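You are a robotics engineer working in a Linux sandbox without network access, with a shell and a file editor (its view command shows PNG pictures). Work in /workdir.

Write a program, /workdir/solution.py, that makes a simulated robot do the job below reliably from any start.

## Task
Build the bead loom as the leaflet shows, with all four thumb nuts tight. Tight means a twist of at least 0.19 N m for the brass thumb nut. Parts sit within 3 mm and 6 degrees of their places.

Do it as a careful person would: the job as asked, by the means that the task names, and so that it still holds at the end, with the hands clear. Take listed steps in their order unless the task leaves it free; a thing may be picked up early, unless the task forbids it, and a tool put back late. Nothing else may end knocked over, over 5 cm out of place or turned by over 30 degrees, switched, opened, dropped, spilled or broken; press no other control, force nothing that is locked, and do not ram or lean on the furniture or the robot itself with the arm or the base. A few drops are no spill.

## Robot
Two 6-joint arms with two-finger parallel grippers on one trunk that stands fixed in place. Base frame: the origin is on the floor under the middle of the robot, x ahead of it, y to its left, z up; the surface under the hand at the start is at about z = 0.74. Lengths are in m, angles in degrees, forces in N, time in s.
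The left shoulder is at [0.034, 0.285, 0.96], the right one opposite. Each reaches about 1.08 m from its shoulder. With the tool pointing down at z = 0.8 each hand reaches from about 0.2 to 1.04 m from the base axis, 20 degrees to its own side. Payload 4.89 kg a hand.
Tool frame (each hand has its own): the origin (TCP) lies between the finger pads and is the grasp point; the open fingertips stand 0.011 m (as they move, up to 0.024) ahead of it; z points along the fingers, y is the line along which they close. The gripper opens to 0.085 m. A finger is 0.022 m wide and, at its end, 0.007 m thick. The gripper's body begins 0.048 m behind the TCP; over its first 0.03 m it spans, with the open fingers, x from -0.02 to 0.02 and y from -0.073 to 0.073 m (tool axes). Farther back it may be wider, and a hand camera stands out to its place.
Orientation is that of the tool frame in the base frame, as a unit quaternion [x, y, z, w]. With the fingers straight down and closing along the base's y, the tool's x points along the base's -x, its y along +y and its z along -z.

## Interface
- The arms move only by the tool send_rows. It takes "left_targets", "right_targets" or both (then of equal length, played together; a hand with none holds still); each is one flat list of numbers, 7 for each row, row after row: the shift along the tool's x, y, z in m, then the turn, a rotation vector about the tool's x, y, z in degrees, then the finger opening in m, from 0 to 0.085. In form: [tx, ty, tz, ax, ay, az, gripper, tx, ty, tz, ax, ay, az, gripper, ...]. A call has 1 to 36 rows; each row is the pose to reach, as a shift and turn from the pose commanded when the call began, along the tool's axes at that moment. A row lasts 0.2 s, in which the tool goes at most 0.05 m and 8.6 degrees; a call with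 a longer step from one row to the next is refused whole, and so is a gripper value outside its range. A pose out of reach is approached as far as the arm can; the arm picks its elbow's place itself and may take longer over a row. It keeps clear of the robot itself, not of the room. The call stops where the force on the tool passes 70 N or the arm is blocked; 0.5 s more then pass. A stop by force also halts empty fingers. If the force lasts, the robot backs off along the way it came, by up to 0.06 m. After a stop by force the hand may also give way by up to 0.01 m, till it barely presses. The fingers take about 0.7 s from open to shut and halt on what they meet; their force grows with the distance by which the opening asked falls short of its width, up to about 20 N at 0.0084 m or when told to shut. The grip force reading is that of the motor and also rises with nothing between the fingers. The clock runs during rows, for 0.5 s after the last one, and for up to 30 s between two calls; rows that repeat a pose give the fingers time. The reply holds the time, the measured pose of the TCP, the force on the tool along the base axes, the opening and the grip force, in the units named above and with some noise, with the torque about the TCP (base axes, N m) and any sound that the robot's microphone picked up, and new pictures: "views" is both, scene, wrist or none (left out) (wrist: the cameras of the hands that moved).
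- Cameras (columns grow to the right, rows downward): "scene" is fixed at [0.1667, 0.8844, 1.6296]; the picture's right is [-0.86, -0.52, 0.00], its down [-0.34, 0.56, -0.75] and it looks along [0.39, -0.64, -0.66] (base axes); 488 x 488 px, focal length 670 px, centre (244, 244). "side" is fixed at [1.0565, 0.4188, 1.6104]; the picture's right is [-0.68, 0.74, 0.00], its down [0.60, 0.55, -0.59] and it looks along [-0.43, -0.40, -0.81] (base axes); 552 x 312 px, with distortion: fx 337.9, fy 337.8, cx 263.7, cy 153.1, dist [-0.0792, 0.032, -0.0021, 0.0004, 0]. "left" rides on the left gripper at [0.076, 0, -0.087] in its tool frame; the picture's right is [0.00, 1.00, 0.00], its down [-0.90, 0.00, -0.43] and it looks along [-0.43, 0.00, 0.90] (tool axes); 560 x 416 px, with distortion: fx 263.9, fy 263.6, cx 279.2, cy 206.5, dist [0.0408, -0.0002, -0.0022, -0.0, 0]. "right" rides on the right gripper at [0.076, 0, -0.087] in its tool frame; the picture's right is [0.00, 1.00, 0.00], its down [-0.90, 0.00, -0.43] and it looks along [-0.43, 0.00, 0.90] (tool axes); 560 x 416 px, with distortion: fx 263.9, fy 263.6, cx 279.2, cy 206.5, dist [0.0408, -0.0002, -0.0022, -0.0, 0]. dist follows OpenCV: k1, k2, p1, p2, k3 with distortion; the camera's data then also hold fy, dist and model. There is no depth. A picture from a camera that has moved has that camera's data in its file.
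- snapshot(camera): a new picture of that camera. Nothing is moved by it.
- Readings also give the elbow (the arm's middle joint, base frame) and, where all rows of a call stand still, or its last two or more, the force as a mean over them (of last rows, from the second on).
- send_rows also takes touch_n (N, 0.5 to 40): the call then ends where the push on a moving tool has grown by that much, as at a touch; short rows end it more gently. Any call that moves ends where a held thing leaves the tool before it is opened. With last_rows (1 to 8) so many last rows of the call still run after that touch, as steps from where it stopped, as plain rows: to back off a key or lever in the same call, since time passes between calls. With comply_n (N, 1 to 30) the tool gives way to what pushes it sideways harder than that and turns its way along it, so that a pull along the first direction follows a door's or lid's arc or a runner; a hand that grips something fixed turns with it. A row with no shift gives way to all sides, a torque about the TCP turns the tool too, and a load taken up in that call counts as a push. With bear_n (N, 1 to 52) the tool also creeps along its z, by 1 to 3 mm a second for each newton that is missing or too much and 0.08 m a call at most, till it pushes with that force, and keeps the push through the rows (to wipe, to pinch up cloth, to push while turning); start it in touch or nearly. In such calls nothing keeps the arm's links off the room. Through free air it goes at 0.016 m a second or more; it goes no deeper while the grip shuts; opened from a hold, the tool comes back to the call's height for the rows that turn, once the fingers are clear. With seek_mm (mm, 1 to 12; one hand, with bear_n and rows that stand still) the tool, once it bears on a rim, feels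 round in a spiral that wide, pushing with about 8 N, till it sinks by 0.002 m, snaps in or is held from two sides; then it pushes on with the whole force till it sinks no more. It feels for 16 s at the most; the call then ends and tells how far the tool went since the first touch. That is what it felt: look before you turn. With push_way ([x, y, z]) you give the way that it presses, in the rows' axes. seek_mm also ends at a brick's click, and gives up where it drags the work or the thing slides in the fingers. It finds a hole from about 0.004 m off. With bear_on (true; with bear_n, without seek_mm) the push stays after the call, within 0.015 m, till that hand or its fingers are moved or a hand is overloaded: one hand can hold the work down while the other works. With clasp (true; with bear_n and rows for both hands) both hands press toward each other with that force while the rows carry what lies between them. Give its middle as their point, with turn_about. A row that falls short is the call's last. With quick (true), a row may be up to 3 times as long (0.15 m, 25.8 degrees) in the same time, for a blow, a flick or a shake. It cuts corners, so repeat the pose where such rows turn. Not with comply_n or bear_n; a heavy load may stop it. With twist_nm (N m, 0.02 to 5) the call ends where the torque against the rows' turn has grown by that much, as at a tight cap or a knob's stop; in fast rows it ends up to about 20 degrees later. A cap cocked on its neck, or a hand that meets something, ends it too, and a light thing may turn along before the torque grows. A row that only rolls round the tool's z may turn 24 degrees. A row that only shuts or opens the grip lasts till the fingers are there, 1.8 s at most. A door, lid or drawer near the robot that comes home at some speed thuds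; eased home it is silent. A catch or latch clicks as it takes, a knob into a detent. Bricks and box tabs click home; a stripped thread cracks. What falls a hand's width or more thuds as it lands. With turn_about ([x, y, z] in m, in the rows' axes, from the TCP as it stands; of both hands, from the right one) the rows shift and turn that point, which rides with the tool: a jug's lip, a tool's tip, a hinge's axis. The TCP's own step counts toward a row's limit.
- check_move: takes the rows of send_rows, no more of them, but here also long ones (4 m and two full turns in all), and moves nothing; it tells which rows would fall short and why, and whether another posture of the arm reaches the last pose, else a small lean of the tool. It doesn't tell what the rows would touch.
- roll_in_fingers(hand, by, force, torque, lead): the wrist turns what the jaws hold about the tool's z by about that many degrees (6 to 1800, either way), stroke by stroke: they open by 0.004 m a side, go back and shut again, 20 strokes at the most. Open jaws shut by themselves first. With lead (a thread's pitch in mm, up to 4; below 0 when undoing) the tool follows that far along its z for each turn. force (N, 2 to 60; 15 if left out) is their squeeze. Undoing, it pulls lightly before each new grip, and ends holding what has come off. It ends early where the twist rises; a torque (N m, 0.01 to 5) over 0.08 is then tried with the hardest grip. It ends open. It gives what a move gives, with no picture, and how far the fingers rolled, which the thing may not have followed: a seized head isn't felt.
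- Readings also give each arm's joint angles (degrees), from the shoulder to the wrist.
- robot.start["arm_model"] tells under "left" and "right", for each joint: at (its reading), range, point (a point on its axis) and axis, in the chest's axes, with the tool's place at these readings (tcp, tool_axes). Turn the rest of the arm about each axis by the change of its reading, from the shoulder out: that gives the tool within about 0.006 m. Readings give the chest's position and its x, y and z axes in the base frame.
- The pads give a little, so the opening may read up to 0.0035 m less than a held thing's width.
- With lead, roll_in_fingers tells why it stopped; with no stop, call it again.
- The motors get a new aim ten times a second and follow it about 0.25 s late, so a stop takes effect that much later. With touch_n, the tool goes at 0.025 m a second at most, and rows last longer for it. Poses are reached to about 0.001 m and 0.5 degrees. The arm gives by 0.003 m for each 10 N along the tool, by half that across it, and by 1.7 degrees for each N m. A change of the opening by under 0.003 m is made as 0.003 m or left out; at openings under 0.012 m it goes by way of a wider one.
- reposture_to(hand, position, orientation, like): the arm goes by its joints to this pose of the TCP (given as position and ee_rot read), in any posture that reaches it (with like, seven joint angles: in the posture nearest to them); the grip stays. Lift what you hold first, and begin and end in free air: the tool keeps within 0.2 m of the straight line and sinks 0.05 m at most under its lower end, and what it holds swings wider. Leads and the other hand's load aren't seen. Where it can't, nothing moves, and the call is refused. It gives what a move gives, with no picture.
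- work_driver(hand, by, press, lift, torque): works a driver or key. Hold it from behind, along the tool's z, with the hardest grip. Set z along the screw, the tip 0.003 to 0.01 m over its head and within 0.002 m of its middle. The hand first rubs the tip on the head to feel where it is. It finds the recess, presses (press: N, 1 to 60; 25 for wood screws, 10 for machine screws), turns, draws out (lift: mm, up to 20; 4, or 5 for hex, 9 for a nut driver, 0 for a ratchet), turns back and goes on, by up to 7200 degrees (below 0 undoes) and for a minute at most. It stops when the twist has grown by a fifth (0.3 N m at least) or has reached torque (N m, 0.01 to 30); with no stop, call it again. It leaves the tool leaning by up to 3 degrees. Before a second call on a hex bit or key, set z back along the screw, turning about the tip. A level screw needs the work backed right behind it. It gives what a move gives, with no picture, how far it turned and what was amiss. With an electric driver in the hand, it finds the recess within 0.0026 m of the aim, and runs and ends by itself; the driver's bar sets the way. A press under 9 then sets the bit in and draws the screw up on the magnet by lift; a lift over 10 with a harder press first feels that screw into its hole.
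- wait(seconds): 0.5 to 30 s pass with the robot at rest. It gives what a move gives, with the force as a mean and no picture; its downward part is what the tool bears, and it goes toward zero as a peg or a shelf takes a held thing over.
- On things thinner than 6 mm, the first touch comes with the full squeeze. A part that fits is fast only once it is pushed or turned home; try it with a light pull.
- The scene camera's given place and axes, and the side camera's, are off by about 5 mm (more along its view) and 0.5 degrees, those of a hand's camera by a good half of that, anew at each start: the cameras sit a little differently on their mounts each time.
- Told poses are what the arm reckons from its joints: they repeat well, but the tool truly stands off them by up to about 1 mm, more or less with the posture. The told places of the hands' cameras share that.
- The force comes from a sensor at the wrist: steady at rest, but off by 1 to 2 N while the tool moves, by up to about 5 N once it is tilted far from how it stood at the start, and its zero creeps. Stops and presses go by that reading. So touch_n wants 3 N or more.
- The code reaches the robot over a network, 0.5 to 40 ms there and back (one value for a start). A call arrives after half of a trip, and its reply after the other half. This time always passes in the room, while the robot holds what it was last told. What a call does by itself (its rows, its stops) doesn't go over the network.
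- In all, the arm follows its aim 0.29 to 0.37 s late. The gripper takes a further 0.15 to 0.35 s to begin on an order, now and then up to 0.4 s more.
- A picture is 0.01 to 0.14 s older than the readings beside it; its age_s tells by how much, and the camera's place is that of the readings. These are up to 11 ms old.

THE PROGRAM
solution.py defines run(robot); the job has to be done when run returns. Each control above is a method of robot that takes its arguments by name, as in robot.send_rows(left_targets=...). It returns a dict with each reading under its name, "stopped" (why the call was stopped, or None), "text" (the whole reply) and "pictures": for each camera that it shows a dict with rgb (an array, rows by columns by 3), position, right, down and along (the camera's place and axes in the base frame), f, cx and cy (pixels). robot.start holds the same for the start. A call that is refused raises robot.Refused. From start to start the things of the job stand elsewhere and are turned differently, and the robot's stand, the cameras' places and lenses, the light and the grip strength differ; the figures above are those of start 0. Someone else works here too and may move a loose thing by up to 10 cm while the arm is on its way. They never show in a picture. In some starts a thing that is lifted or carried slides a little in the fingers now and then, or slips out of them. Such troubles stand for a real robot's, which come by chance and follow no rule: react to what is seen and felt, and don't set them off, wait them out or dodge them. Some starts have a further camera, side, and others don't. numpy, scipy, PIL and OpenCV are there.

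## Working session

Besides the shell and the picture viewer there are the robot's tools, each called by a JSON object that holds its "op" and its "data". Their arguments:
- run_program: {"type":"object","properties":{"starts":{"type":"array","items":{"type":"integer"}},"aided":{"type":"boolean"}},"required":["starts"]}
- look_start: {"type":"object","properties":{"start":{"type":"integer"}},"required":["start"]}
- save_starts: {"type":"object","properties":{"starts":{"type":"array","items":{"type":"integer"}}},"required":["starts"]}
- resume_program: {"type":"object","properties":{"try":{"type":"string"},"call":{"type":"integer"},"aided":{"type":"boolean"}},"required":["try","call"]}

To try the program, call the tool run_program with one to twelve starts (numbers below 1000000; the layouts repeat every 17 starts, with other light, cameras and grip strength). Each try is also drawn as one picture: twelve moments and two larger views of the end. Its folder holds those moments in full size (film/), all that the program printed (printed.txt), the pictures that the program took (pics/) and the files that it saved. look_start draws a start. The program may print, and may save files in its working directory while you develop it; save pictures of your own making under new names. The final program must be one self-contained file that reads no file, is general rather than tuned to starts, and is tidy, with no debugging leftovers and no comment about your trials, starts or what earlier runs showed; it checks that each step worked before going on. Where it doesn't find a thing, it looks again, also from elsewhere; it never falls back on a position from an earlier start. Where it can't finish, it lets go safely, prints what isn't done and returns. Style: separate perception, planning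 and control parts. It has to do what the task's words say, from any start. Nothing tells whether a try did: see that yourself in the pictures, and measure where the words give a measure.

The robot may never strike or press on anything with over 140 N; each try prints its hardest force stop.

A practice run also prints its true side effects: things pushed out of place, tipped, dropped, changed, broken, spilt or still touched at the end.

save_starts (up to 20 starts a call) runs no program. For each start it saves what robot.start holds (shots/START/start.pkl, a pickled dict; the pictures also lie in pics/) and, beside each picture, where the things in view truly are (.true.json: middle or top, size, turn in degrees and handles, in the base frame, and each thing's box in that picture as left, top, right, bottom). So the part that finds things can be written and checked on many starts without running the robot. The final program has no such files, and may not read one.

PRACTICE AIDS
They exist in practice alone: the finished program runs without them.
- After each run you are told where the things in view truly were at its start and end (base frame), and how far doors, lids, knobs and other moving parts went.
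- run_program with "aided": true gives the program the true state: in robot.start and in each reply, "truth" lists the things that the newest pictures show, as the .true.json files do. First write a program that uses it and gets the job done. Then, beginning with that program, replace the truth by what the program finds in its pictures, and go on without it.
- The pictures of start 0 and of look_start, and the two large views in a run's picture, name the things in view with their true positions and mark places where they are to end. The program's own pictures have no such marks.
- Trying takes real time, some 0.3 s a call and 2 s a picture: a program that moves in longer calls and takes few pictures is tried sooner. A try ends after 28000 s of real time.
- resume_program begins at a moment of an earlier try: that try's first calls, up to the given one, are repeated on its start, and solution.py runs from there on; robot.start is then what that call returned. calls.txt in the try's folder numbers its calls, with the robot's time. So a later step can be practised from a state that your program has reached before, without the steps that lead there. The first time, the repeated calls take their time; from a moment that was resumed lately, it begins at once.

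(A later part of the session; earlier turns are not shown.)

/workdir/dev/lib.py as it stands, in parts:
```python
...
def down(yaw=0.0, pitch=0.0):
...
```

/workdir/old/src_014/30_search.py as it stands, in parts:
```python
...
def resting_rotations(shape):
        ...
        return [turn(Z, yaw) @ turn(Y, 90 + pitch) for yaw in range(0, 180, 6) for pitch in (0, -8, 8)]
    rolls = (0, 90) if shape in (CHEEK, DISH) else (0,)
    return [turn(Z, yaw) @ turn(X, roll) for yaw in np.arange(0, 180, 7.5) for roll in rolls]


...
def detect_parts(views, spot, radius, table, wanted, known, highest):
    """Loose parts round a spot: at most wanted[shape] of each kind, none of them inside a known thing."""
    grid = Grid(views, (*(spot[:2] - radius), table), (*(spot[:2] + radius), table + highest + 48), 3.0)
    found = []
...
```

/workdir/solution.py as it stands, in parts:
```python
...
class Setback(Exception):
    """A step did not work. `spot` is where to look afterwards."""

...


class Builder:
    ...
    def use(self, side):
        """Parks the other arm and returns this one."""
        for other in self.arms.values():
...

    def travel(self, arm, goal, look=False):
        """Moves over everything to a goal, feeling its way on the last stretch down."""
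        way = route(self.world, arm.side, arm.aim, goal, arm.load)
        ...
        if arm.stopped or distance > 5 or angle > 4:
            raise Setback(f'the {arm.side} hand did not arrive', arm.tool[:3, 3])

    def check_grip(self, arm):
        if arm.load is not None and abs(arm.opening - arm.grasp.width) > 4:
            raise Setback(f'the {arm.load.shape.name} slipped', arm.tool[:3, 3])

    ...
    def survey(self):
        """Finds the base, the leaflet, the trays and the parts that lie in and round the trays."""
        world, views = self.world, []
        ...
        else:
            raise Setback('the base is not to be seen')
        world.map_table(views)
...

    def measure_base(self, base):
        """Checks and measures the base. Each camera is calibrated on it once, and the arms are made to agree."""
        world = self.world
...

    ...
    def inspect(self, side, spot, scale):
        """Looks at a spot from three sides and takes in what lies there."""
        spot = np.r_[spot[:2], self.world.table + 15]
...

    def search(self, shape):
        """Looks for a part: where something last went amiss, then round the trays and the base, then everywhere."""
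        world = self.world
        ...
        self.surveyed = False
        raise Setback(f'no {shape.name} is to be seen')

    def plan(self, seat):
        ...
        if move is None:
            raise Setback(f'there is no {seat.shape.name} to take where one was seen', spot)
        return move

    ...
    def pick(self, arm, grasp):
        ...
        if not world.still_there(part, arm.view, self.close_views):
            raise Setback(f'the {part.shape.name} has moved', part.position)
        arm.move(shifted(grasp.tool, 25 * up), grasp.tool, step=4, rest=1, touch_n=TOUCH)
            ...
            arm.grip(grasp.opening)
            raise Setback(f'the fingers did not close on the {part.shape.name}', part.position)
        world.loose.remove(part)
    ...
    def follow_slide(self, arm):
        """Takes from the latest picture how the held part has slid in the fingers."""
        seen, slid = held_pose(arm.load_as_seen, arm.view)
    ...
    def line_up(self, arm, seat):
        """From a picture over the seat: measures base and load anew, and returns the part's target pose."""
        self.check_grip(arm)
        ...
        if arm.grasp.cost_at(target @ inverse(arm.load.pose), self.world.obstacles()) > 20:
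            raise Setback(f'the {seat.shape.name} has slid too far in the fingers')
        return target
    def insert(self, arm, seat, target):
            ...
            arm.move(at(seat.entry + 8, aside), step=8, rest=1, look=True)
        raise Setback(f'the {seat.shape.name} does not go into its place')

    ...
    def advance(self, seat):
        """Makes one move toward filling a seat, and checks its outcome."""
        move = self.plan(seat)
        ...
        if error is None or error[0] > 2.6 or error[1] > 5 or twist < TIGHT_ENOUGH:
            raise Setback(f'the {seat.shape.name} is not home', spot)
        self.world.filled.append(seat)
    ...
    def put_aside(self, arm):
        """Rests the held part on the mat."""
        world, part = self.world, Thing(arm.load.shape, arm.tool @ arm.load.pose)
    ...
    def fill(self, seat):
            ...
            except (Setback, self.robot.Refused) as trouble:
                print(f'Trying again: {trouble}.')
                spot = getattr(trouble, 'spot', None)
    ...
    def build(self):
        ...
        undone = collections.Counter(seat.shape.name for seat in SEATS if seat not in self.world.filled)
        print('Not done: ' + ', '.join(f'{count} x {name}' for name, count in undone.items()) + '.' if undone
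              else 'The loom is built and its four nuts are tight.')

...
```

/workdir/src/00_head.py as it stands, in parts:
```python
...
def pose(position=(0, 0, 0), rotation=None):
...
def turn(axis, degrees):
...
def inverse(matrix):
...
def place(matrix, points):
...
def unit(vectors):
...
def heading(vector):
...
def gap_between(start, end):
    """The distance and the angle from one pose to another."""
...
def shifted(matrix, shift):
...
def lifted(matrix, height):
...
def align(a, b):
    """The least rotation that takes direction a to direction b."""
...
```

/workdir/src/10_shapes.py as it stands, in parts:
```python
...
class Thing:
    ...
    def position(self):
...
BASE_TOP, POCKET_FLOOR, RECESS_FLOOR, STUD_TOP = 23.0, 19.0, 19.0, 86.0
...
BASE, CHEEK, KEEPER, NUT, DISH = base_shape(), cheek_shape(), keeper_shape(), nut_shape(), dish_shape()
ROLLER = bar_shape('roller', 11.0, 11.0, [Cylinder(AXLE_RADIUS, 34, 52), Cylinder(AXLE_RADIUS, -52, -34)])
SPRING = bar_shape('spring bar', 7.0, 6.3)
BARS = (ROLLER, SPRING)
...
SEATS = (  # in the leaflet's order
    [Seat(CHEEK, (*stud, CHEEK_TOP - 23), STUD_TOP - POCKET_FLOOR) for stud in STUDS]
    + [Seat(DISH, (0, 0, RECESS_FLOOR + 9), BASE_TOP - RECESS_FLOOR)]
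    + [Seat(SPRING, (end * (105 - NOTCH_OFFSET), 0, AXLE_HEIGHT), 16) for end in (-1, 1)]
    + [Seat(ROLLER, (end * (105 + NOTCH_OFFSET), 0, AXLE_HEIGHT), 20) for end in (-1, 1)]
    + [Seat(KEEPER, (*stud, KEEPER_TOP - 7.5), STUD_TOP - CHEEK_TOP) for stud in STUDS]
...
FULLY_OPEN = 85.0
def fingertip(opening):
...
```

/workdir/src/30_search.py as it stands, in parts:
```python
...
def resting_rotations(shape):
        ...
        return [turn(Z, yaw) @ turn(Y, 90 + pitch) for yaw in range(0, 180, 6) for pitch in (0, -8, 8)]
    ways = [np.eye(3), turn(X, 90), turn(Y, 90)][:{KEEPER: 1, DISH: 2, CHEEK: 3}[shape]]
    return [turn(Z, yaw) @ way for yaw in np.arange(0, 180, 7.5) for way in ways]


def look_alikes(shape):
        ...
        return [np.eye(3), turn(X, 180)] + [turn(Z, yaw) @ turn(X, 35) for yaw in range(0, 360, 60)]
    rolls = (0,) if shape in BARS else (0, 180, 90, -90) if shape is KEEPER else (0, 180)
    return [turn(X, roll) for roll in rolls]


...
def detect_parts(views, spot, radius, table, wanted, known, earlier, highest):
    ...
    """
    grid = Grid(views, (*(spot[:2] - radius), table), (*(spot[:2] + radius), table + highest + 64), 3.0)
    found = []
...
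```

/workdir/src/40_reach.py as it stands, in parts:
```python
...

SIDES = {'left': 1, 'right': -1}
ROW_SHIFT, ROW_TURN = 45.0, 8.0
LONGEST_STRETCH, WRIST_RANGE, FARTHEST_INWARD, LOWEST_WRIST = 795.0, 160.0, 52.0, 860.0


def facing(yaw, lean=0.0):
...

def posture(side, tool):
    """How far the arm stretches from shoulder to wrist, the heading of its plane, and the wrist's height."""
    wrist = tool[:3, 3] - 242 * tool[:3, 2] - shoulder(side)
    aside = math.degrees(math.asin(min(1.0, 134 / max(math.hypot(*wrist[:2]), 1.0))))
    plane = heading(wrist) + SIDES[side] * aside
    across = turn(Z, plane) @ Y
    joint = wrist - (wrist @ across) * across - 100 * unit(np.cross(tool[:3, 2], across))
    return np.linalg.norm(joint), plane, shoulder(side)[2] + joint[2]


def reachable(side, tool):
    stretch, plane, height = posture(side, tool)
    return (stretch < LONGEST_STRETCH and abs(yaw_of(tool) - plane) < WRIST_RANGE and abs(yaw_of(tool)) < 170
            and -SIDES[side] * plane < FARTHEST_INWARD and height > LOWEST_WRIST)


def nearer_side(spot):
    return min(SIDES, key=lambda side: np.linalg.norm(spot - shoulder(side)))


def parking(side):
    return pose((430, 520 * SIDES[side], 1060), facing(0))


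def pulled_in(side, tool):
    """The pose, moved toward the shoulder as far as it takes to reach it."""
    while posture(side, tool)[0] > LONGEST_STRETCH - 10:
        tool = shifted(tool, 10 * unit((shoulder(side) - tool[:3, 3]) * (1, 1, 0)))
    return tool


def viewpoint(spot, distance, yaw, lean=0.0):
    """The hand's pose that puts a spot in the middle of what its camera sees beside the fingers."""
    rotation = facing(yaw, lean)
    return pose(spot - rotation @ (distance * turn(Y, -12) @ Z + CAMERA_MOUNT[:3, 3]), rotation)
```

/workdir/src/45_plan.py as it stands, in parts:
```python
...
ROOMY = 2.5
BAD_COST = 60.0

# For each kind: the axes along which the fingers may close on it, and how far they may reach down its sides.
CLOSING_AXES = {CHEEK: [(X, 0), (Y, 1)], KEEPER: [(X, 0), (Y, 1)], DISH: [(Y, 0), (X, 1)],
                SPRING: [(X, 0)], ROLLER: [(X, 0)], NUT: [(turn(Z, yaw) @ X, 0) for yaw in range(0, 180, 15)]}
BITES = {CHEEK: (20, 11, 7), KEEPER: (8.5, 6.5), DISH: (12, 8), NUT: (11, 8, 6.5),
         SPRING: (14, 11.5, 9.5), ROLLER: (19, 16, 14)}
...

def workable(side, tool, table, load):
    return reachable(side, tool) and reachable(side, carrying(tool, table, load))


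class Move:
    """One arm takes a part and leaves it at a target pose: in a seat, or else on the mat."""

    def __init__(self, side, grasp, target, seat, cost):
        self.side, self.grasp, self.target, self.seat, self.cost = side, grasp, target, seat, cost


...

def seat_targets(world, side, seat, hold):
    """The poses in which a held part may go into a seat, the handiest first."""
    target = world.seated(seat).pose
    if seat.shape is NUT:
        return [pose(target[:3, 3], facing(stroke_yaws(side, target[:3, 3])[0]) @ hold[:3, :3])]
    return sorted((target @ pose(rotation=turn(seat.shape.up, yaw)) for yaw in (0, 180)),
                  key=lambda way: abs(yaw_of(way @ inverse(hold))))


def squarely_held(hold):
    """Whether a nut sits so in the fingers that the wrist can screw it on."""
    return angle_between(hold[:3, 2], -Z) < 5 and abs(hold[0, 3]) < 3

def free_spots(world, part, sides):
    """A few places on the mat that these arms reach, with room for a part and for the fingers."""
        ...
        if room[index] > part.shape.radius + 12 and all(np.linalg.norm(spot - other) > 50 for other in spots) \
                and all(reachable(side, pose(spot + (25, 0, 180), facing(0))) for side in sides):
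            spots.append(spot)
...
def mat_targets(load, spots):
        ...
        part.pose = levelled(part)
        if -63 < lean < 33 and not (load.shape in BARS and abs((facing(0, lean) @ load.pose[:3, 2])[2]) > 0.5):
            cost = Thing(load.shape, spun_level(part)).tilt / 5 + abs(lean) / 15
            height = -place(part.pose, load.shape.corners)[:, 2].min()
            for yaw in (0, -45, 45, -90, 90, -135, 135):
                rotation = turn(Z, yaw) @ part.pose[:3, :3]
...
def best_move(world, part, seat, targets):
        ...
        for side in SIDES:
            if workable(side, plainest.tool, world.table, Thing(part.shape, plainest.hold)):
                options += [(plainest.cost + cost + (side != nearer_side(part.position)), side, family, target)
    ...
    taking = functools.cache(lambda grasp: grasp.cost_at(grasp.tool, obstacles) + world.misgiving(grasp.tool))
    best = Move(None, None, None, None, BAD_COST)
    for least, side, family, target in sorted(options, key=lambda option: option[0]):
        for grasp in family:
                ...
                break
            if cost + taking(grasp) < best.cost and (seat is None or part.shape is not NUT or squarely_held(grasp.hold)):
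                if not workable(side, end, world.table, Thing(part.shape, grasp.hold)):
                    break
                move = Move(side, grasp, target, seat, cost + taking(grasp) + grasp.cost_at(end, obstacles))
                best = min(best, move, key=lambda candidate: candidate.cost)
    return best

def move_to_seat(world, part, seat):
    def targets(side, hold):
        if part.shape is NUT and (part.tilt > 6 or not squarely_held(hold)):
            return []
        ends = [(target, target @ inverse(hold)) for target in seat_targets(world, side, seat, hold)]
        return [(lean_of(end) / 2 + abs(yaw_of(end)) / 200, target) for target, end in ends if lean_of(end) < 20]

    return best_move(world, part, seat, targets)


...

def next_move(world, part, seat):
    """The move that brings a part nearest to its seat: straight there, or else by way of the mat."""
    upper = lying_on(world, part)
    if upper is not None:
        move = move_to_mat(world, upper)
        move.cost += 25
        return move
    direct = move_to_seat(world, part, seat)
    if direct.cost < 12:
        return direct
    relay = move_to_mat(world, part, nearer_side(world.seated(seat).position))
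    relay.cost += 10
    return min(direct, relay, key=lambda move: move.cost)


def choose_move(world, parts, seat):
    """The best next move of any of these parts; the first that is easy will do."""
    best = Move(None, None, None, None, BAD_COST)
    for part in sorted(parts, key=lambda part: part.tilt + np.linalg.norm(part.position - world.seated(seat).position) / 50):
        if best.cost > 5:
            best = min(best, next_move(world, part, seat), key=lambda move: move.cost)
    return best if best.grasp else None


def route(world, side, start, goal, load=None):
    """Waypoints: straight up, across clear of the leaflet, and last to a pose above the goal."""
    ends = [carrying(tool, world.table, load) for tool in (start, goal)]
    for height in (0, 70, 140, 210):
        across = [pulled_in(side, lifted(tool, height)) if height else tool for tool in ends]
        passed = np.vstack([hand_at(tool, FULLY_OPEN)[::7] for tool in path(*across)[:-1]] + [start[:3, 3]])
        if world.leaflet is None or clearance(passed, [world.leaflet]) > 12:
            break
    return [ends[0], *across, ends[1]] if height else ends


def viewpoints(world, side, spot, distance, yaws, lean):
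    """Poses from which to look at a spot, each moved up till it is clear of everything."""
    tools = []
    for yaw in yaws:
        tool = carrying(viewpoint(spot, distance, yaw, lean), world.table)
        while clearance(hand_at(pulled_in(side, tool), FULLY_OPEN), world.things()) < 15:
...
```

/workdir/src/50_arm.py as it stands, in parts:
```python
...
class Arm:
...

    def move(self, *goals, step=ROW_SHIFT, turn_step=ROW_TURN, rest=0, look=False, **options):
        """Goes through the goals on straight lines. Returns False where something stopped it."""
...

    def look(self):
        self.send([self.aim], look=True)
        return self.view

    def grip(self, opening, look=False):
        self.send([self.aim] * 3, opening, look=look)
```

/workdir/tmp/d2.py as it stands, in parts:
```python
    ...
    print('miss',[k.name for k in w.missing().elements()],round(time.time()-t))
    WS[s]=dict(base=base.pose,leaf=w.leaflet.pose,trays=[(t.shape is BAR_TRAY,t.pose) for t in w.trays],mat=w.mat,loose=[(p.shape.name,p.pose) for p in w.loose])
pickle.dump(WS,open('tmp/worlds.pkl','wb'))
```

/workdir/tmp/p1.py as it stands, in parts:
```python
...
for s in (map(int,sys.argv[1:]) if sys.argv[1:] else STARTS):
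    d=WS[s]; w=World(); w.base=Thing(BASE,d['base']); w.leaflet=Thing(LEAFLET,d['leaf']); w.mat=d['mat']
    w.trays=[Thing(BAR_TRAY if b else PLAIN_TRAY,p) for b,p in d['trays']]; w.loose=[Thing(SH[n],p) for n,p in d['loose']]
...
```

```bash
cd /workdir; python3 - <<'EOF'
def sub(path, old, new, count=1):
    s=open(path).read(); assert old in s, (path, old); open(path,'w').write(s.replace(old,new,count))
R='src/40_reach.py'
sub(R,"SIDES = {'left': 1, 'right': -1}\n","")
s=open(R).read(); a=s.index('def posture('); b=s.index('def viewpoint(')
s=s[:a]+'''def posture(side, tool):
    """Where the forearm ends, and the heading of the plane in which the arm moves."""
    wrist = tool[:3, 3] - 242 * tool[:3, 2] - shoulder(side)
    aside = math.degrees(math.asin(min(1.0, 134 / max(math.hypot(*wrist[:2]), 1.0))))
    plane = heading(wrist) + SIDES[side] * aside
    across = turn(Z, plane) @ Y
    return shoulder(side) + wrist - (wrist @ across) * across - 100 * unit(np.cross(tool[:3, 2], across)), plane


def spare_reach(side, tool):
    return LONGEST_STRETCH - np.linalg.norm(posture(side, tool)[0] - shoulder(side))


def spare_room(world, side, tool):
    """How much farther out to its side the arm may go: a wall may stand at the table's end."""
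    outermost = max(SIDES[side] * posture(side, tool)[0][1] + FOREARM_ROOM, SIDES[side] * tool[1, 3] + HAND_ROOM)
    return world.table_ends[side] - outermost


def reachable(world, side, tool):
    joint, plane = posture(side, tool)
    return (spare_reach(side, tool) > 0 and abs(yaw_of(tool) - plane) < WRIST_RANGE and abs(yaw_of(tool)) < 170
            and -SIDES[side] * plane < FARTHEST_INWARD and joint[2] > LOWEST_WRIST and spare_room(world, side, tool) > 0)


def nearer_side(spot):
    return min(SIDES, key=lambda side: np.linalg.norm(spot - shoulder(side)))


def parking(side):
    return pose((400, 310 * SIDES[side], 1130), facing(0))


def pulled_in(world, side, tool):
    """The pose, moved away from the table's end and toward the shoulder as far as it takes to reach it."""
    while spare_room(world, side, tool) < 5:
        tool = shifted(tool, -5 * SIDES[side] * Y)
    while spare_reach(side, tool) < 10:
        tool = shifted(tool, 10 * unit((shoulder(side) - tool[:3, 3]) * (1, 1, 0)))
    return tool


'''+s[b:]
s=s.replace("795.0, 160.0, 52.0, 860.0\n","795.0, 160.0, 52.0, 860.0\nFOREARM_ROOM, HAND_ROOM = 65.0, 110.0\n")
open(R,'w').write(s)

P='src/45_plan.py'
sub(P,'''# For each kind: the axes along which the fingers may close on it, and how far they may reach down its sides.
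CLOSING_AXES = {CHEEK: [(X, 0), (Y, 1)], KEEPER: [(X, 0), (Y, 1)], DISH: [(Y, 0), (X, 1)],
                SPRING: [(X, 0)], ROLLER: [(X, 0)], NUT: [(turn(Z, yaw) @ X, 0) for yaw in range(0, 180, 15)]}
''','''# For each kind: the axes along which the fingers may close on it, with a cost, and how far they reach down its sides.
BAR_SPINS = (0, -18, 18)
CLOSING_AXES = {CHEEK: [(X, 0), (Y, 1)], KEEPER: [(X, 0), (Y, 1)], DISH: [(Y, 0), (X, 1)],
                NUT: [(turn(Z, yaw) @ X, 0) for yaw in range(0, 180, 15)],
                **{bar: [(turn(Z, spin) @ X, abs(spin) / 9) for spin in BAR_SPINS] for bar in BARS}}
''')
sub(P,'''def workable(side, tool, table, load):
    return reachable(side, tool) and reachable(side, carrying(tool, table, load))
''','''def workable(world, side, tool, load):
    return reachable(world, side, tool) and reachable(world, side, carrying(tool, world.table, load))


def way_out(tool):
    """The steepest direction in which open fingers slide off a part."""
    return unit(Z - tool[:3, 1] * tool[2, 1])
''')
s=open(P).read(); a=s.index('def seat_targets('); b=s.index('def free_spots(')
s=s[:a]+'''def seat_targets(world, side, seat, hold):
    """The poses in which a held part may go into a seat."""
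    target = world.seated(seat).pose
    if seat.shape is NUT:
        rotation = facing(stroke_yaws(side, target[:3, 3])[0] - 10) @ hold[:3, :3]
        return [pose(target[:3, 3], align(rotation[:, 2], Z) @ rotation)]
    return [target @ pose(rotation=turn(seat.shape.up, yaw) @ turn(Z, spin))
            for yaw in (0, 180) for spin in (BAR_SPINS if seat.shape in BARS else (0,))]


'''+s[b:]
open(P,'w').write(s)
sub(P,"all(reachable(side, pose(spot","all(reachable(world, side, pose(spot")
sub(P,'''        if -63 < lean < 33 and not (load.shape in BARS and abs((facing(0, lean) @ load.pose[:3, 2])[2]) > 0.5):
            cost = Thing(load.shape, spun_level(part)).tilt / 5 + abs(lean) / 15
            height = -place(part.pose, load.shape.corners)[:, 2].min()
''','''        length = facing(0, lean) @ load.pose[:3, 2 if load.shape in BARS else 0]
        if -63 < lean < 33 and (load.shape is NUT or abs(length[2]) < 0.5):
            cost = Thing(load.shape, spun_level(part)).tilt / 5 + abs(lean) / 15
            height = -place(part.pose, load.shape.corners)[:, 2].min()
''')
sub(P,"workable(side, plainest.tool, world.table, Thing","workable(world, side, plainest.tool, Thing")
sub(P,'''            if cost + taking(grasp) < best.cost and (seat is None or part.shape is not NUT or squarely_held(grasp.hold)):
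                if not workable(side, end, world.table, Thing(part.shape, grasp.hold)):
''','''            if cost + taking(grasp) < best.cost:
                if not workable(world, side, end, Thing(part.shape, grasp.hold)):
''')
sub(P,'''        if part.shape is NUT and (part.tilt > 6 or not squarely_held(hold)):
            return []
        ends = [(target, target @ inverse(hold)) for target in seat_targets(world, side, seat, hold)]
        return [(lean_of(end) / 2 + abs(yaw_of(end)) / 200, target) for target, end in ends if lean_of(end) < 20]

    return best_move(world, part, seat, targets)
''','''        ends = [(target, target @ inverse(hold)) for target in seat_targets(world, side, seat, hold)]
        return [(lean_of(end) / 2 + abs(yaw_of(end)) / 200, target) for target, end in ends if lean_of(end) < 20]

    return NO_MOVE if part.shape is NUT and part.tilt > 6 else best_move(world, part, seat, targets)
''')
sub(P,'''class Move:
    """One arm takes a part and leaves it at a target pose: in a seat, or else on the mat."""

    def __init__(self, side, grasp, target, seat, cost):
        self.side, self.grasp, self.target, self.seat, self.cost = side, grasp, target, seat, cost
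''','''# One arm takes a part and leaves it at a target pose: in a seat, or else on the mat.
Move = collections.namedtuple('Move', 'cost side grasp target seat')
NO_MOVE = Move(BAD_COST, None, None, None, None)


def cheapest(*moves):
    return min(moves, key=lambda move: move.cost)
''')
sub(P,'''    best = Move(None, None, None, None, BAD_COST)
    for least''','''    best = NO_MOVE
    for least''')
sub(P,'''                move = Move(side, grasp, target, seat, cost + taking(grasp) + grasp.cost_at(end, obstacles))
                best = min(best, move, key=lambda candidate: candidate.cost)
''','''                cost += taking(grasp) + grasp.cost_at(end, obstacles)
                best = cheapest(best, Move(cost, side, grasp, target, seat))
''')
s=open(P).read(); a=s.index('def next_move('); 
s=s[:a]+'''def next_move(world, part, seat):
    """The move that brings a part nearest to its seat: straight there, or else by way of the mat."""
    upper = lying_on(world, part)
    if upper is not None:
        clearing = move_to_mat(world, upper)
        return clearing._replace(cost=clearing.cost + 15)
    direct = move_to_seat(world, part, seat)
    if direct.cost < 12:
        return direct
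    relay = move_to_mat(world, part, nearer_side(world.seated(seat).position))
    return cheapest(direct, relay._replace(cost=relay.cost + 10))


def choose_move(world, parts, seat):
    """The best next move of any of these parts, or None; the first that is easy will do."""
    best, goal = NO_MOVE, world.seated(seat).position
    for part in sorted(parts, key=lambda part: part.tilt + np.linalg.norm(part.position - goal) / 50):
        if best.cost > 5:
            best = cheapest(best, next_move(world, part, seat))
    return best if best.grasp else None


def route(world, side, start, goal, load=None):
    """Waypoints: straight up, across clear of the leaflet, and last to a pose above the goal."""
    ends = [carrying(tool, world.table, load) for tool in (start, goal)]
    for height in (0, 70, 140, 210):
        across = [pulled_in(world, side, lifted(tool, height)) if height else tool for tool in ends]
        passed = np.vstack([hand_at(tool, FULLY_OPEN)[::7] for tool in path(*across)[:-1]] + [start[:3, 3]])
        if world.leaflet is None or clearance(passed, [world.leaflet]) > 12:
            break
    return [ends[0], *across, ends[1]] if height else ends


def viewpoints(world, side, spot, distance, yaws):
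    """Poses from which to look at a spot, each moved till it is clear of everything."""
    tools = []
    for yaw in yaws:
        options = [carrying(viewpoint(spot, distance, yaw, lean), world.table) for lean in (10, 0, -10, 20)]
        tool = max(options, key=lambda option: min(spare_room(world, side, option), 5))
        while clearance(hand_at(pulled_in(world, side, tool), FULLY_OPEN), world.things()) < 15:
            tool = shifted(tool, (-15, 0, 15))
        tools.append(pulled_in(world, side, tool))
    return [tool for tool in tools if reachable(world, side, tool)]
'''
s=s.replace("BAD_COST = 60.0","BAD_COST = 80.0")
open(P,'w').write(s)

A='src/50_arm.py'
sub(A,'''    def look(self):
        self.send([self.aim], look=True)
        return self.view

''','''    def roll(self, degrees, rate, lead=0.0, rest=0, **options):
        """Turns the hand about its own z by so much a row, and advances it by a lead for each whole turn."""
        for part in [degrees / 2] * 2 if abs(degrees) > 170 else [degrees]:
            angles = np.linspace(0, part, 1 + max(1, math.ceil(abs(part) / rate)))[1:]
            poses = [self.aim @ pose(lead * angle / 360 * Z, turn(Z, angle)) for angle in angles]
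            self.send(poses + poses[-1:] * rest, **options)
            if self.stopped:
                return False
        return True

''')
sub(A,"    def move(self, *goals, step=ROW_SHIFT, turn_step=ROW_TURN, rest=0","    def move(self, *goals, step=ROW_SHIFT, turn_step=ROW_TURN, rest=0")
EOF
cat > src/60_build.py <<'EOF'


# ============================================================================ control: the job

ATTEMPTS_PER_SEAT = 16
TOUCH = 5.0
NEAR, FAR = (205, 120), (330, 210)  # how far from a spot the camera stands, and how far round it parts are sought
PECKS = [np.zeros(3)] + [radius * turn(Z, angle) @ X for radius, first in ((1.5, 0), (2.8, 30))
                         for angle in range(first, 360, 60)]
SNUG, TIGHT_ENOUGH, TIGHT = 0.12, 0.215, 0.26  # twists in N m
THREAD_PITCH, NUT_OPENING, NUT_REACH = 1.0, 36.0, fingertip(24) - 4


class Setback(Exception):
    """A step did not work. `spot` is where to look afterwards."""

    def __init__(self, reason, spot=None):
        super().__init__(reason)
        self.spot = spot


class Builder:
    def __init__(self, robot):
        self.robot, self.world = robot, World()
        self.arms = {side: Arm(robot, side) for side in SIDES}
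        self.calibrated, self.surveyed = set(), False
        self.close_views, self.leads = [], []

    # ------------------------------------------------------------------------ getting about

    def use(self, side):
        """Parks the other arm and returns this one."""
        for other in self.arms.values():
            if other.side != side and gap_between(other.tool, parking(other.side))[0] > 20:
                self.travel(other, parking(other.side))
        return self.arms[side]

    def travel(self, arm, goal, look=False):
        """Moves over everything to a goal, feeling its way on the last stretch down."""
        way = route(self.world, arm.side, arm.aim, goal, arm.load)
        low = way[-1][2, 3] > goal[2, 3] + 1
        if arm.move(*way, rest=1, look=look and not low) and low:
            arm.move(goal, step=5, rest=1, look=look, touch_n=TOUCH)
        self.check_grip(arm)
        distance, angle = gap_between(arm.tool, goal)
        if arm.stopped or distance > 5 or angle > 4:
            raise Setback(f'the {arm.side} hand did not arrive', arm.tool[:3, 3])

    def check_grip(self, arm):
        if arm.load is not None and abs(arm.opening - arm.grasp.width) > 4:
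            raise Setback(f'the {arm.load.shape.name} slipped', arm.tool[:3, 3])

    # ------------------------------------------------------------------------ looking

    def look_from(self, arm, tools, opening=FULLY_OPEN):
        if arm.load is None and arm.asked_opening != opening:
            arm.move(carrying(arm.aim, self.world.table))
            arm.grip(opening)
        views = []
        for tool in tools:
            self.travel(arm, tool, look=True)
            views.append(arm.view)
        return views

    def look_at(self, arm, spot, distance):
        yaws = (-100, 0, 100) if yaw_of(arm.tool) < 0 else (100, 0, -100)
        tools = viewpoints(self.world, arm.side, spot, distance, yaws)
        if not tools:
            raise Setback(f'the {arm.side} hand finds no place to look from')
        return self.look_from(arm, tools)

    def overview(self, places):
        views = []
        for side, sign in SIDES.items():
            tools = [pulled_in(self.world, side, pose((x, sign * y, 1100), facing(0))) for x, y in places]
            views += self.look_from(self.use(side), tools)
        return views

    def survey(self):
        """Finds the base, the leaflet, the trays and the parts that lie in and round the trays."""
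        world, views = self.world, []
        for places in (((520, 240), (720, 240)), ((620, 40), (620, 440))):
            views += self.overview(places)
            world.map_table(views)
            if any(self.measure_base(base) for score, base in flat_candidates(BASE, BASE_TOP, views, world.table, 3)
                   if score > 0.35):
                break
        else:
            raise Setback('the base is not to be seen')
        world.map_table(views)
        for tray in sorted(world.trays, key=lambda tray: tray.position[1]):
            views = self.look_at(self.use(nearer_side(tray.position)), tray.position + 15 * Z, FAR[0])
            world.measure_tray(tray, views)
            world.update_parts(views, tray.position, FAR[1])
        self.surveyed = True

    def measure_base(self, base):
        """Checks and measures the base. Each camera is calibrated on it once, and the arms are made to agree."""
        world = self.world
        if world.base is not None and base.pose[:3, 0] @ world.base.pose[:3, 0] < 0:
            base.pose = base.pose @ pose(rotation=turn(Z, 180))
        world.base = base
        for side in [side for side in SIDES if side not in self.calibrated] or [nearer_side(base.position)]:
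            arm = self.use(side)
            tools = viewpoints(world, side, base.position + BASE_TOP * Z, 225, (-70, 70, 0))
            views = self.look_from(arm, tools[:-1]) + self.look_from(arm, tools[-1:], 35)
            if side in self.calibrated:
                return fit(base, views, world.things(base), FLAT, (9, 6, 3, 2, 1.5)).share > 0.55
            seen = Thing(BASE, base.pose)
            if calibrate(arm.camera, views, seen).share < 0.65:
                arm.camera.error = np.eye(4)
                return False
            balance_colours(arm.camera, views, seen)
            if not self.calibrated:
                world.table = seen.position[2]
                base.pose = pose(seen.position, turn(Z, heading(seen.pose[:3, 0])))
            elif gap_between(base.pose, seen.pose)[0] < 5:
                arm.shift_frame(base.position - seen.position)
            else:
                self.calibrated.clear()
                return False
            self.calibrated.add(side)
        return True

    def track_base(self, views, others):
        if not self.world.track_base(views, others):
            self.surveyed = False
            raise Setback('the base has moved')

    def inspect(self, side, spot, scale):
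        """Looks at a spot from three sides and takes in what lies there."""
        spot = np.r_[spot[:2], self.world.table + 15]
        self.close_views = self.look_at(self.use(side), spot, scale[0])
        self.world.update_parts(self.close_views, spot, scale[1])

    def search(self, shape):
        """Looks for a part: where something last went amiss, then round the trays and the base, then everywhere."""
        world = self.world
        spots = self.leads[::-1] + [thing.position for thing in (*world.trays, world.base)]
        spots += [np.array([x, y, world.table]) for y in (0, -290, 290, -580, 580) for x in (500, 800)]
        self.leads = []
        for spot in spots:
            if any(part.shape is shape for part in world.loose):
                return
            self.inspect(nearer_side(spot), spot, FAR)
        if not any(part.shape is shape for part in world.loose):
            raise Setback(f'no {shape.name} is to be seen')

    def plan(self, seat):
        """The next move toward filling a seat, from a close look at the part; None if the part is in the seat."""
        world = self.world
        if not any(part.shape is seat.shape for part in world.loose):
            self.search(seat.shape)
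        if world.part_in(seat):
            return None
        parts = [part for part in world.loose if part.shape is seat.shape]
        move = choose_move(world, parts, seat)
        spot = (move.grasp.part if move else parts[0]).position
        self.inspect(move.side if move else nearer_side(spot), spot, NEAR)
        if world.part_in(seat):
            return None
        if move is None or move.grasp.part.shape is seat.shape:
            parts = [part for part in world.loose if np.linalg.norm((part.position - spot)[:2]) < 65]
        else:
            parts = world.loose
        move = choose_move(world, [part for part in parts if part.shape is seat.shape], seat)
        if move is None:
            raise Setback(f'there is no {seat.shape.name} to take where one was seen', spot)
        return move

    def check_seat(self, seat):
        """Looks at a seat from three sides. Returns whether its part is home, and the views."""
        part = self.world.seated(seat)
        views = self.look_at(self.use(self.handy_side(part.position)), part.position, NEAR[0])
        self.track_base(views, [part])
        return self.world.is_home(seat, views), views

    def handy_side(self, spot):
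        """The side whose hand is at a spot already, or else the nearer one."""
        return next((side for side, arm in self.arms.items() if np.linalg.norm(arm.tool[:3, 3] - spot) < 150),
                    nearer_side(spot))

    # ------------------------------------------------------------------------ taking and leaving parts

    def pick(self, arm, grasp):
        world, part, up = self.world, grasp.part, way_out(grasp.tool)
        arm.grip(grasp.opening)
        self.travel(arm, shifted(grasp.tool, 38 * up), look=True)
        if not world.still_there(part, arm.view, self.close_views):
            raise Setback(f'the {part.shape.name} has moved', part.position)
        arm.move(shifted(grasp.tool, 25 * up), grasp.tool, step=4, rest=1, touch_n=TOUCH)
        if gap_between(arm.tool, grasp.tool)[0] < 2.5:
            arm.grip(0, look=True)
        if not -3.5 < arm.opening - grasp.width < 1.9:
            world.failed_grasps.append(grasp.tool)
            self.let_go(arm, grasp.opening)
            raise Setback(f'the fingers did not close on the {part.shape.name}', part.position)
        world.loose.remove(part)
        middle = place(inverse(arm.tool), part.position) * (1, 0, 1)
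        arm.grasp, arm.load = grasp, Thing(part.shape, pose(middle, grasp.hold[:3, :3]))
        arm.load_as_seen = Thing(part.shape, held_pose(arm.load, arm.view)[0])
        arm.move(lifted(arm.aim, 20), step=5)
        self.check_grip(arm)

    def follow_slide(self, arm):
        """Takes from the latest picture how the held part has slid in the fingers."""
        seen, slid = held_pose(arm.load_as_seen, arm.view)
        if slid:
            arm.load.pose = seen @ inverse(arm.load_as_seen.pose) @ arm.load.pose
            arm.load_as_seen.pose = seen

    @staticmethod
    def let_go(arm, opening):
        arm.grip(opening)
        arm.load = None
        arm.move(shifted(arm.aim, 25 * way_out(arm.aim)), step=6)

    def set_down(self, arm, target):
        self.travel(arm, lifted(target, 20) @ inverse(arm.load.pose), look=True)
        self.follow_slide(arm)
        arm.move(lifted(target, 12) @ inverse(arm.load.pose), lifted(target, -6) @ inverse(arm.load.pose),
                 step=2, touch_n=3.5)
        self.world.loose.append(Thing(arm.load.shape, target))
        self.let_go(arm, arm.grasp.opening)

    def line_up(self, arm, seat):
        """From a picture over the seat: measures base and load anew, and returns the part's target pose."""
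        self.check_grip(arm)
        self.follow_slide(arm)
        self.track_base([arm.view], [Thing(arm.load.shape, arm.tool @ arm.load.pose)])
        target = min(seat_targets(self.world, arm.side, seat, arm.load.pose),
                     key=lambda way: gap_between(arm.tool, way @ inverse(arm.load.pose))[1])
        end = target @ inverse(arm.load.pose)
        if lean_of(end) > 25 or arm.grasp.cost_at(end, self.world.obstacles()) > 20:
            raise Setback(f'the {seat.shape.name} has slid too far in the fingers')
        return target

    def insert(self, arm, seat, target):
        """Lowers the held part into its seat by touch, a nut to the start of the thread. Returns its height there."""

        def at(height, aside=(0, 0, 0), yaw=0.0):
            return pose(target[:3, 3] + aside + height * Z, turn(Z, yaw) @ target[:3, :3]) @ inverse(arm.load.pose)

        def height_now():
            return place(arm.tool, arm.load.position)[2] - target[2, 3]

        entered = min(seat.entry - 2, 8.5)
        self.travel(arm, at(seat.entry + 14), look=True)
        for aside in PECKS:
            target = self.line_up(arm, seat)
            arm.move(at(seat.entry + 5, aside), step=3, rest=1, touch_n=TOUCH)
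            arm.move(at(seat.entry - 4, aside), at(-4, aside), step=2.5, touch_n=TOUCH)
            if entered < height_now() < seat.entry - 3:
                arm.move(at(-4, aside), step=2.5, touch_n=2 * TOUCH)
            for swing in (1.5, 3.0):
                if 1 < height_now() < 7 and seat.shape is not NUT:
                    wiggle = [at(max(height_now() - 5, -1.5), aside, yaw) for yaw in (0, swing, 0, -swing, 0)]
                    arm.move(*wiggle, step=2, turn_step=1, rest=2)
            self.check_grip(arm)
            if height_now() < entered:
                return height_now()
            arm.move(at(seat.entry + 8, aside), step=8, rest=1, look=True)
        raise Setback(f'the {seat.shape.name} does not go into its place')

    # ------------------------------------------------------------------------ nuts

    def screw_down(self, arm, seat, height):
        """Turns a nut that is on its stud down, stroke by stroke. Returns the highest twist that it bore."""
        axis = self.world.seated(seat).position
        first, last = stroke_yaws(arm.side, axis)

        def grip_pose():
            return pose(axis + (max(height, 0) + NUT_REACH) * Z, facing(first))

        arm.grip(NUT_OPENING)
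        if arm.load is None:
            self.travel(arm, grip_pose())
        arm.load, snug, twists = None, False, [0.0]
        for _ in range(18):
            arm.move(grip_pose(), step=3, rest=2)
            zero = arm.twist
            arm.grip(0)
            if not 21.5 < arm.opening < 26.5:
                break
            if snug:
                twists.append(self.tighten(arm, zero))
                snug = twists[-1] > SNUG / 2
            else:
                snug = not arm.roll(first - last, 20 if height > 1 else 10, THREAD_PITCH, twist_nm=SNUG)
            height -= THREAD_PITCH * (first - yaw_of(arm.tool)) / 360
            if max(twists) > TIGHT or sum(twist > SNUG for twist in twists) > 3:
                break
            arm.grip(NUT_OPENING)
            arm.roll(yaw_of(arm.aim) - first, 20)
        self.let_go(arm, NUT_OPENING)
        return max(twists)

    @staticmethod
    def tighten(arm, zero):
        """Turns on in small steps till the nut bears the wanted twist. Returns the highest mean of two readings."""
        readings, peak = [0.0], 0.0
        while len(readings) < (30 if peak > SNUG / 2 else 8) and peak <= TIGHT and arm.roll(4, 4, rest=1):
            readings.append(arm.twist - zero)
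            peak = max(peak, np.mean(readings[-2:]))
        return peak

    # ------------------------------------------------------------------------ the whole job

    def advance(self, seat):
        """Makes one move toward filling a seat, and checks its outcome."""
        world, move = self.world, self.plan(seat)
        if move is None:
            part = world.part_in(seat)
            world.loose.remove(part)
            arm, height = self.use(nearer_side(part.position)), world.misplacement(seat, part)[1]
        else:
            arm = self.use(move.side)
            self.pick(arm, move.grasp)
            if move.seat is None:
                self.set_down(arm, move.target)
                return
            height = self.insert(arm, seat, move.target)
        spot = world.seated(seat).position
        self.leads.append(spot)
        if seat.shape is NUT and self.screw_down(arm, seat, height) < TIGHT_ENOUGH:
            raise Setback('the nut is not tight', spot)
        if arm.load is not None:
            self.let_go(arm, arm.grasp.opening)
        home, views = self.check_seat(seat)
        if not home:
            raise Setback(f'the {seat.shape.name} is not home', spot)
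        world.filled.append(seat)
        self.leads.pop()
        for other in world.doubtful_seats(views):
            if not self.check_seat(other)[0]:
                world.filled.remove(other)
                raise Setback(f'a {other.shape.name} has left its place', world.seated(other).position)

    def recover(self, spot):
        """Frees the hands, and looks at what may have changed."""
        for arm in self.arms.values():
            if arm.opening < 3:
                arm.load = None
            elif arm.load is not None:
                arm.grasp.width = arm.opening
        if not self.surveyed:
            self.survey()
        for arm in self.arms.values():
            if arm.load is not None:
                self.put_aside(self.use(arm.side))
        if spot is not None:
            self.leads.append(spot)
            self.inspect(nearer_side(spot), spot, FAR)

    def put_aside(self, arm):
        """Rests the held part on the mat."""
        world, part = self.world, Thing(arm.load.shape, arm.tool @ arm.load.pose)
        for _, target in sorted(mat_targets(arm.load, free_spots(world, part, [arm.side])), key=lambda way: way[0]):
            end = target @ inverse(arm.load.pose)
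            if workable(world, arm.side, end, arm.load) and arm.grasp.cost_at(end, world.obstacles()) < 20:
                self.set_down(arm, target)
                return
        self.lower_and_let_go(arm)

    def lower_and_let_go(self, arm):
        arm.move(lifted(arm.aim, self.world.table - arm.aim[2, 3]), step=4, touch_n=TOUCH)
        self.leads.append(arm.tool[:3, 3])
        self.let_go(arm, arm.grasp.opening)

    def open_seats(self):
        return [seat for seat in SEATS if seat not in self.world.filled]

    def build(self):
        attempts, spot = collections.Counter(), None
        while self.open_seats() and max(attempts.values(), default=0) < ATTEMPTS_PER_SEAT:
            seat = self.open_seats()[0]
            try:
                self.recover(spot)
                spot = None
                self.advance(seat)
            except (Setback, self.robot.Refused) as trouble:
                print(f'Trying again: {trouble}.')
                spot = getattr(trouble, 'spot', None)
                self.surveyed &= attempts[seat] % 5 < 4
            attempts[seat] += seat not in self.world.filled

    def withdraw(self):
        for arm in self.arms.values():
            try:
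                if arm.load is not None:
                    self.lower_and_let_go(arm)
                self.travel(arm, parking(arm.side))
            except (Setback, self.robot.Refused) as trouble:
                print(f'The {arm.side} hand is not parked: {trouble}.')


def run(robot):
    builder = Builder(robot)
    builder.build()
    builder.withdraw()
    undone = collections.Counter(seat.shape.name for seat in builder.open_seats())
    print('Not done: ' + ', '.join(f'{count} x {name}' for name, count in undone.items()) + '.' if undone
          else 'The loom is built and its four nuts are tight.')
EOF
sed -i 's/print(f.{p.shape.name\[:2\]}({p.dbg\*100:.0f} e/print(f'"'"'{p.shape.name[:2]}({Match(p,V["inspect","left" if p.position[1]>0 else "right"],w.things(p)).share*100:.0f} e/' tmp/d2.py
sed -i 's/WS\[s\]=dict(/WS[s]=dict(ends=w.table_ends,/; s/print(s,end=. .)$/print(s,list(w.table_ends.values()),end=" ")/' tmp/d2.py
sed -i "s/w.mat=d\['mat'\]/w.mat=d['mat']; w.table_ends=d['ends']/" tmp/p1.py
python3 tmp/d2.py 2>&1 | sed 's/np.float64//g'
```

```text
0 [(755.0), (675.0)] T0.85 T0.73B di(86 e2) sp(79 e2) sp(79 e1) ro(79 e1) ro(75 e1) miss [] 23
2 [(775.0), (725.0)] T0.87 T0.72B ch(53 e13 t90) sp(69 e1) sp(66 e2 t16) ro(76 e1) ro(75 e2) miss [] 24
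3 [(800.0), (775.0)] T0.74B T0.82 sp(83 e0) sp(59 e5) ro(86 e1) ro(83 e0) miss [] 21
5 [(770.0), (625.0)] T0.87 T0.75B ch(55 e13 t90) ch(52 e14 t89) sp(74 e1) sp(74 e1) ro(78 e1) ro(72 e1) nu(80 e123 t41) nu(78 e1 t41) miss [] 21
7 [(775.0), (725.0)] T0.87 T0.72B ch(55 e12 t90) sp(81 e1) sp(52 e4) ro(75 e0) ro(72 e3) miss [] 26
9 [(825.0), (725.0)] T0.72B T0.87 sp(76 e3) sp(60 e4) ro(81 e1) ro(78 e2) nu(80 e149 t35) ch(55 e12 t90) miss [] 19
10 [(790.0), (625.0)] T0.85 T0.74B ch(58 e11 t90) sp(71 e3) sp(65 e2) ro(71 e1) ro(68 e1) nu(80 e130 t35) nu(75 e119 t34) miss [] 21
12 [(775.0), (580.0)] T0.86 T0.73B sp(76 e0) sp(50 e6 t3) ro(77 e1) nu(78 e1 t10) miss ['cheek', 'roller'] 25
13 [(800.0), (725.0)] T0.87 T0.70B ch(56 e13 t90) sp(74 e1) ro(79 e0) ro(74 e1) nu(79 e193 t34) nu(72 e1 t34) miss ['spring bar'] 27
15 [(805.0), (725.0)] T0.80 T0.72B sp(78 e1) sp(69 e3) ro(82 e1) ro(78 e1) nu(77 e135 t29) miss [] 21
```

```bash
cd /workdir; python3 - <<'EOF'
def sub(path, old, new, count=1):
    s=open(path).read(); assert old in s, (path, old); open(path,'w').write(s.replace(old,new,count))
R='src/30_search.py'
sub(R,'''    ways = [np.eye(3), turn(X, 90), turn(Y, 90)][:{KEEPER: 1, DISH: 2, CHEEK: 3}[shape]]
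    return [turn(Z, yaw) @ way for yaw in np.arange(0, 180, 7.5) for way in ways]
''','''    rolls = (0, 90) if shape in (CHEEK, DISH) else (0,)
    return [turn(Z, yaw) @ turn(X, roll) for yaw in np.arange(0, 180, 7.5) for roll in rolls]
''')
sub(R,'''    rolls = (0,) if shape in BARS else (0, 180, 90, -90) if shape is KEEPER else (0, 180)
    return [turn(X, roll) for roll in rolls]
''','''    angles = (0,) if shape in BARS else (0, 180) if shape is DISH else (0, 180, 90, -90)
    return [turn(Y if shape is CHEEK else X, angle) for angle in angles]
''')
sub(R,"highest + 64","highest + 48")
EOF
python3 tmp/d2.py 2>&1 | sed 's/np.float64//g'
cat > tmp/d3.py <<'EOF'
exec(open('/workdir/tmp/common.py').read())
_s=settled
def settled(g,v,o):
    m,p=_s(g,v,o)
    if g.shape.name[:2] in sys.argv[2:]: print(g.shape.name,g.position,'->',p.position,f'share {m.share:.2f} ov {overlap(p,o):.2f} tilt {p.tilt:.0f} drop {drop_height(p,o):.1f}')
    return m,p
_c=part_candidates
def part_candidates(grid,shape,*a):
    r=_c(grid,shape,*a)
    if shape.name[:2] in sys.argv[2:]: print([(round(s,2),*np.round(t.position).astype(int).tolist()) for s,t in r][:12])
    return r
s=int(sys.argv[1])
cams,V,get,base=loadcal(s); O=V['over','left']+V['over','right']; w=World(); w.map_table(O); w.base=base
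r=pickle.load(open('/workdir/tmp/cal.pkl','rb'))[s]
for k in cams: cams[k].bias=np.array([0,0,740-r[k][2][2,3]])
base.pose[2,3]=740; ims=[]
for n in ('spring bar','warp roller'): print(n,[x[:3,3] for x in get(n)])
for tray in w.trays:
    W=V['inspect','left' if tray.position[1]>0 else 'right']; w.measure_tray(tray,W); w.update_parts(W,tray.position,210)
    if tray.position[1]<0: ims+=[draw(v,[tray]+[p for p in w.loose if p.position[1]<0],w.things(),z=2,pad=40) for v in W]
mont(ims,3,'/workdir/tmp/m.png')
EOF
python3 tmp/d3.py 12 sp ro | sed 's/np.float64//g'
```

```text
0 [(755.0), (675.0)] T0.85 T0.73B di(86 e2) sp(79 e2) sp(79 e1) ro(79 e1) ro(75 e1) miss [] 22
2 [(775.0), (725.0)] T0.87 T0.72B sp(69 e1) sp(66 e2 t16) ro(76 e1) ro(75 e2) miss [] 23
3 [(800.0), (775.0)] T0.74B T0.82 sp(83 e0) sp(59 e5) ro(86 e1) ro(83 e0) miss [] 21
5 [(770.0), (625.0)] T0.87 T0.75B sp(74 e1) sp(74 e1) ro(78 e1) ro(72 e1) nu(80 e123 t41) nu(78 e1 t41) miss [] 20
7 [(775.0), (725.0)] T0.87 T0.72B sp(81 e1) sp(52 e4) ro(75 e0) ro(72 e3) miss [] 25
9 [(825.0), (725.0)] T0.72B T0.87 sp(76 e3) sp(60 e4) ro(81 e1) ro(78 e2) nu(80 e149 t35) miss [] 18
10 [(790.0), (625.0)] T0.85 T0.74B sp(71 e3) sp(65 e2) ro(71 e1) ro(68 e1) nu(80 e130 t35) nu(75 e119 t34) miss [] 19
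12 [(775.0), (580.0)] T0.86 T0.73B sp(76 e0) sp(50 e6 t3) ro(77 e1) nu(78 e1 t10) miss ['roller'] 22
13 [(800.0), (725.0)] T0.87 T0.70B sp(74 e1) ro(79 e0) ro(74 e1) nu(79 e193 t34) nu(72 e1 t34) miss ['spring bar'] 25
15 [(805.0), (725.0)] T0.80 T0.72B sp(78 e1) sp(69 e3) ro(82 e1) ro(78 e1) nu(77 e135 t29) miss [] 21
spring bar [array([ 828., -334.,  747.]), array([ 780., -350.,  753.])]
warp roller [array([ 765., -144.,  762.]), array([ 771., -231.,  762.])]
[]
[]
[((0.76), 785, -342, 755), ((0.73), 827, -333, 749), ((0.73), 812, -333, 746), ((0.46), 512, -114, 752), ((0.43), 515, -129, 758), ((0.41), 512, -225, 752)]
spring bar [ 785.44 -341.86  755.  ] -> [ 782.95 -345.33  751.97] share 0.49 ov 0.00 tilt 3 drop 3.3
spring bar [ 827.44 -332.86  749.  ] -> [ 828.09 -334.34  746.97] share 0.76 ov 0.01 tilt 0 drop -0.0
spring bar [ 512.44 -113.86  752.  ] -> [ 513.6  -117.01  752.25] share 0.44 ov 0.00 tilt 0 drop 5.3
spring bar [ 515.44 -128.86  758.  ] -> [ 515.64 -127.89  746.63] share 0.45 ov 0.00 tilt 4 drop -2.7
spring bar [ 512.44 -224.86  752.  ] -> [ 506.63 -221.75  737.92] share 0.33 ov 0.43 tilt 2 drop inf
[((0.63), 515, -171, 755), ((0.61), 515, -78, 755), ((0.59), 515, -324, 752), ((0.57), 773, -234, 755), ((0.55), 515, -240, 752), ((0.5), 515, -372, 752), ((0.47), 686, -234, 758), ((0.46), 680, -147, 758), ((0.45), 767, -147, 764), ((0.41), 560, -123, 755), ((0.4), 509, -135, 752)]
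roller [ 515.44 -170.86  755.  ] -> [ 519.42 -170.57  754.1 ] share 0.25 ov 0.00 tilt 0 drop 3.1
roller [515.44 -77.86 755.  ] -> [512.52 -74.71 754.57] share 0.28 ov 0.00 tilt 6 drop 0.5
roller [ 515.44 -323.86  752.  ] -> [ 511.13 -327.    745.17] share 0.27 ov 0.14 tilt 4 drop -1.2
roller [ 773.44 -233.86  755.  ] -> [ 770.53 -231.46  761.91] share 0.77 ov 0.00 tilt 0 drop -0.0
roller [ 515.44 -239.86  752.  ] -> [ 519.76 -237.47  755.27] share 0.29 ov 0.00 tilt 6 drop 1.2
roller [ 515.44 -371.86  752.  ] -> [ 514.97 -373.46  750.06] share 0.27 ov 0.00 tilt 4 drop -3.0
roller [ 686.44 -233.86  758.  ] -> [ 688.03 -236.49  758.53] share 0.22 ov 0.00 tilt 3 drop -0.2
roller [ 680.44 -146.86  758.  ] -> [ 681.85 -147.66  760.79] share 0.28 ov 0.00 tilt 8 drop -0.6
roller [ 767.44 -146.86  764.  ] -> [ 764.37 -144.93  761.89] share 0.53 ov 0.00 tilt 0 drop -0.0
roller [ 560.44 -122.86  755.  ] -> [ 561.26 -123.76  752.6 ] share 0.13 ov 0.00 tilt 9 drop -3.4
roller [ 509.44 -134.86  752.  ] -> [ 511.64 -135.63  758.71] share 0.31 ov 0.00 tilt 6 drop 4.4
```

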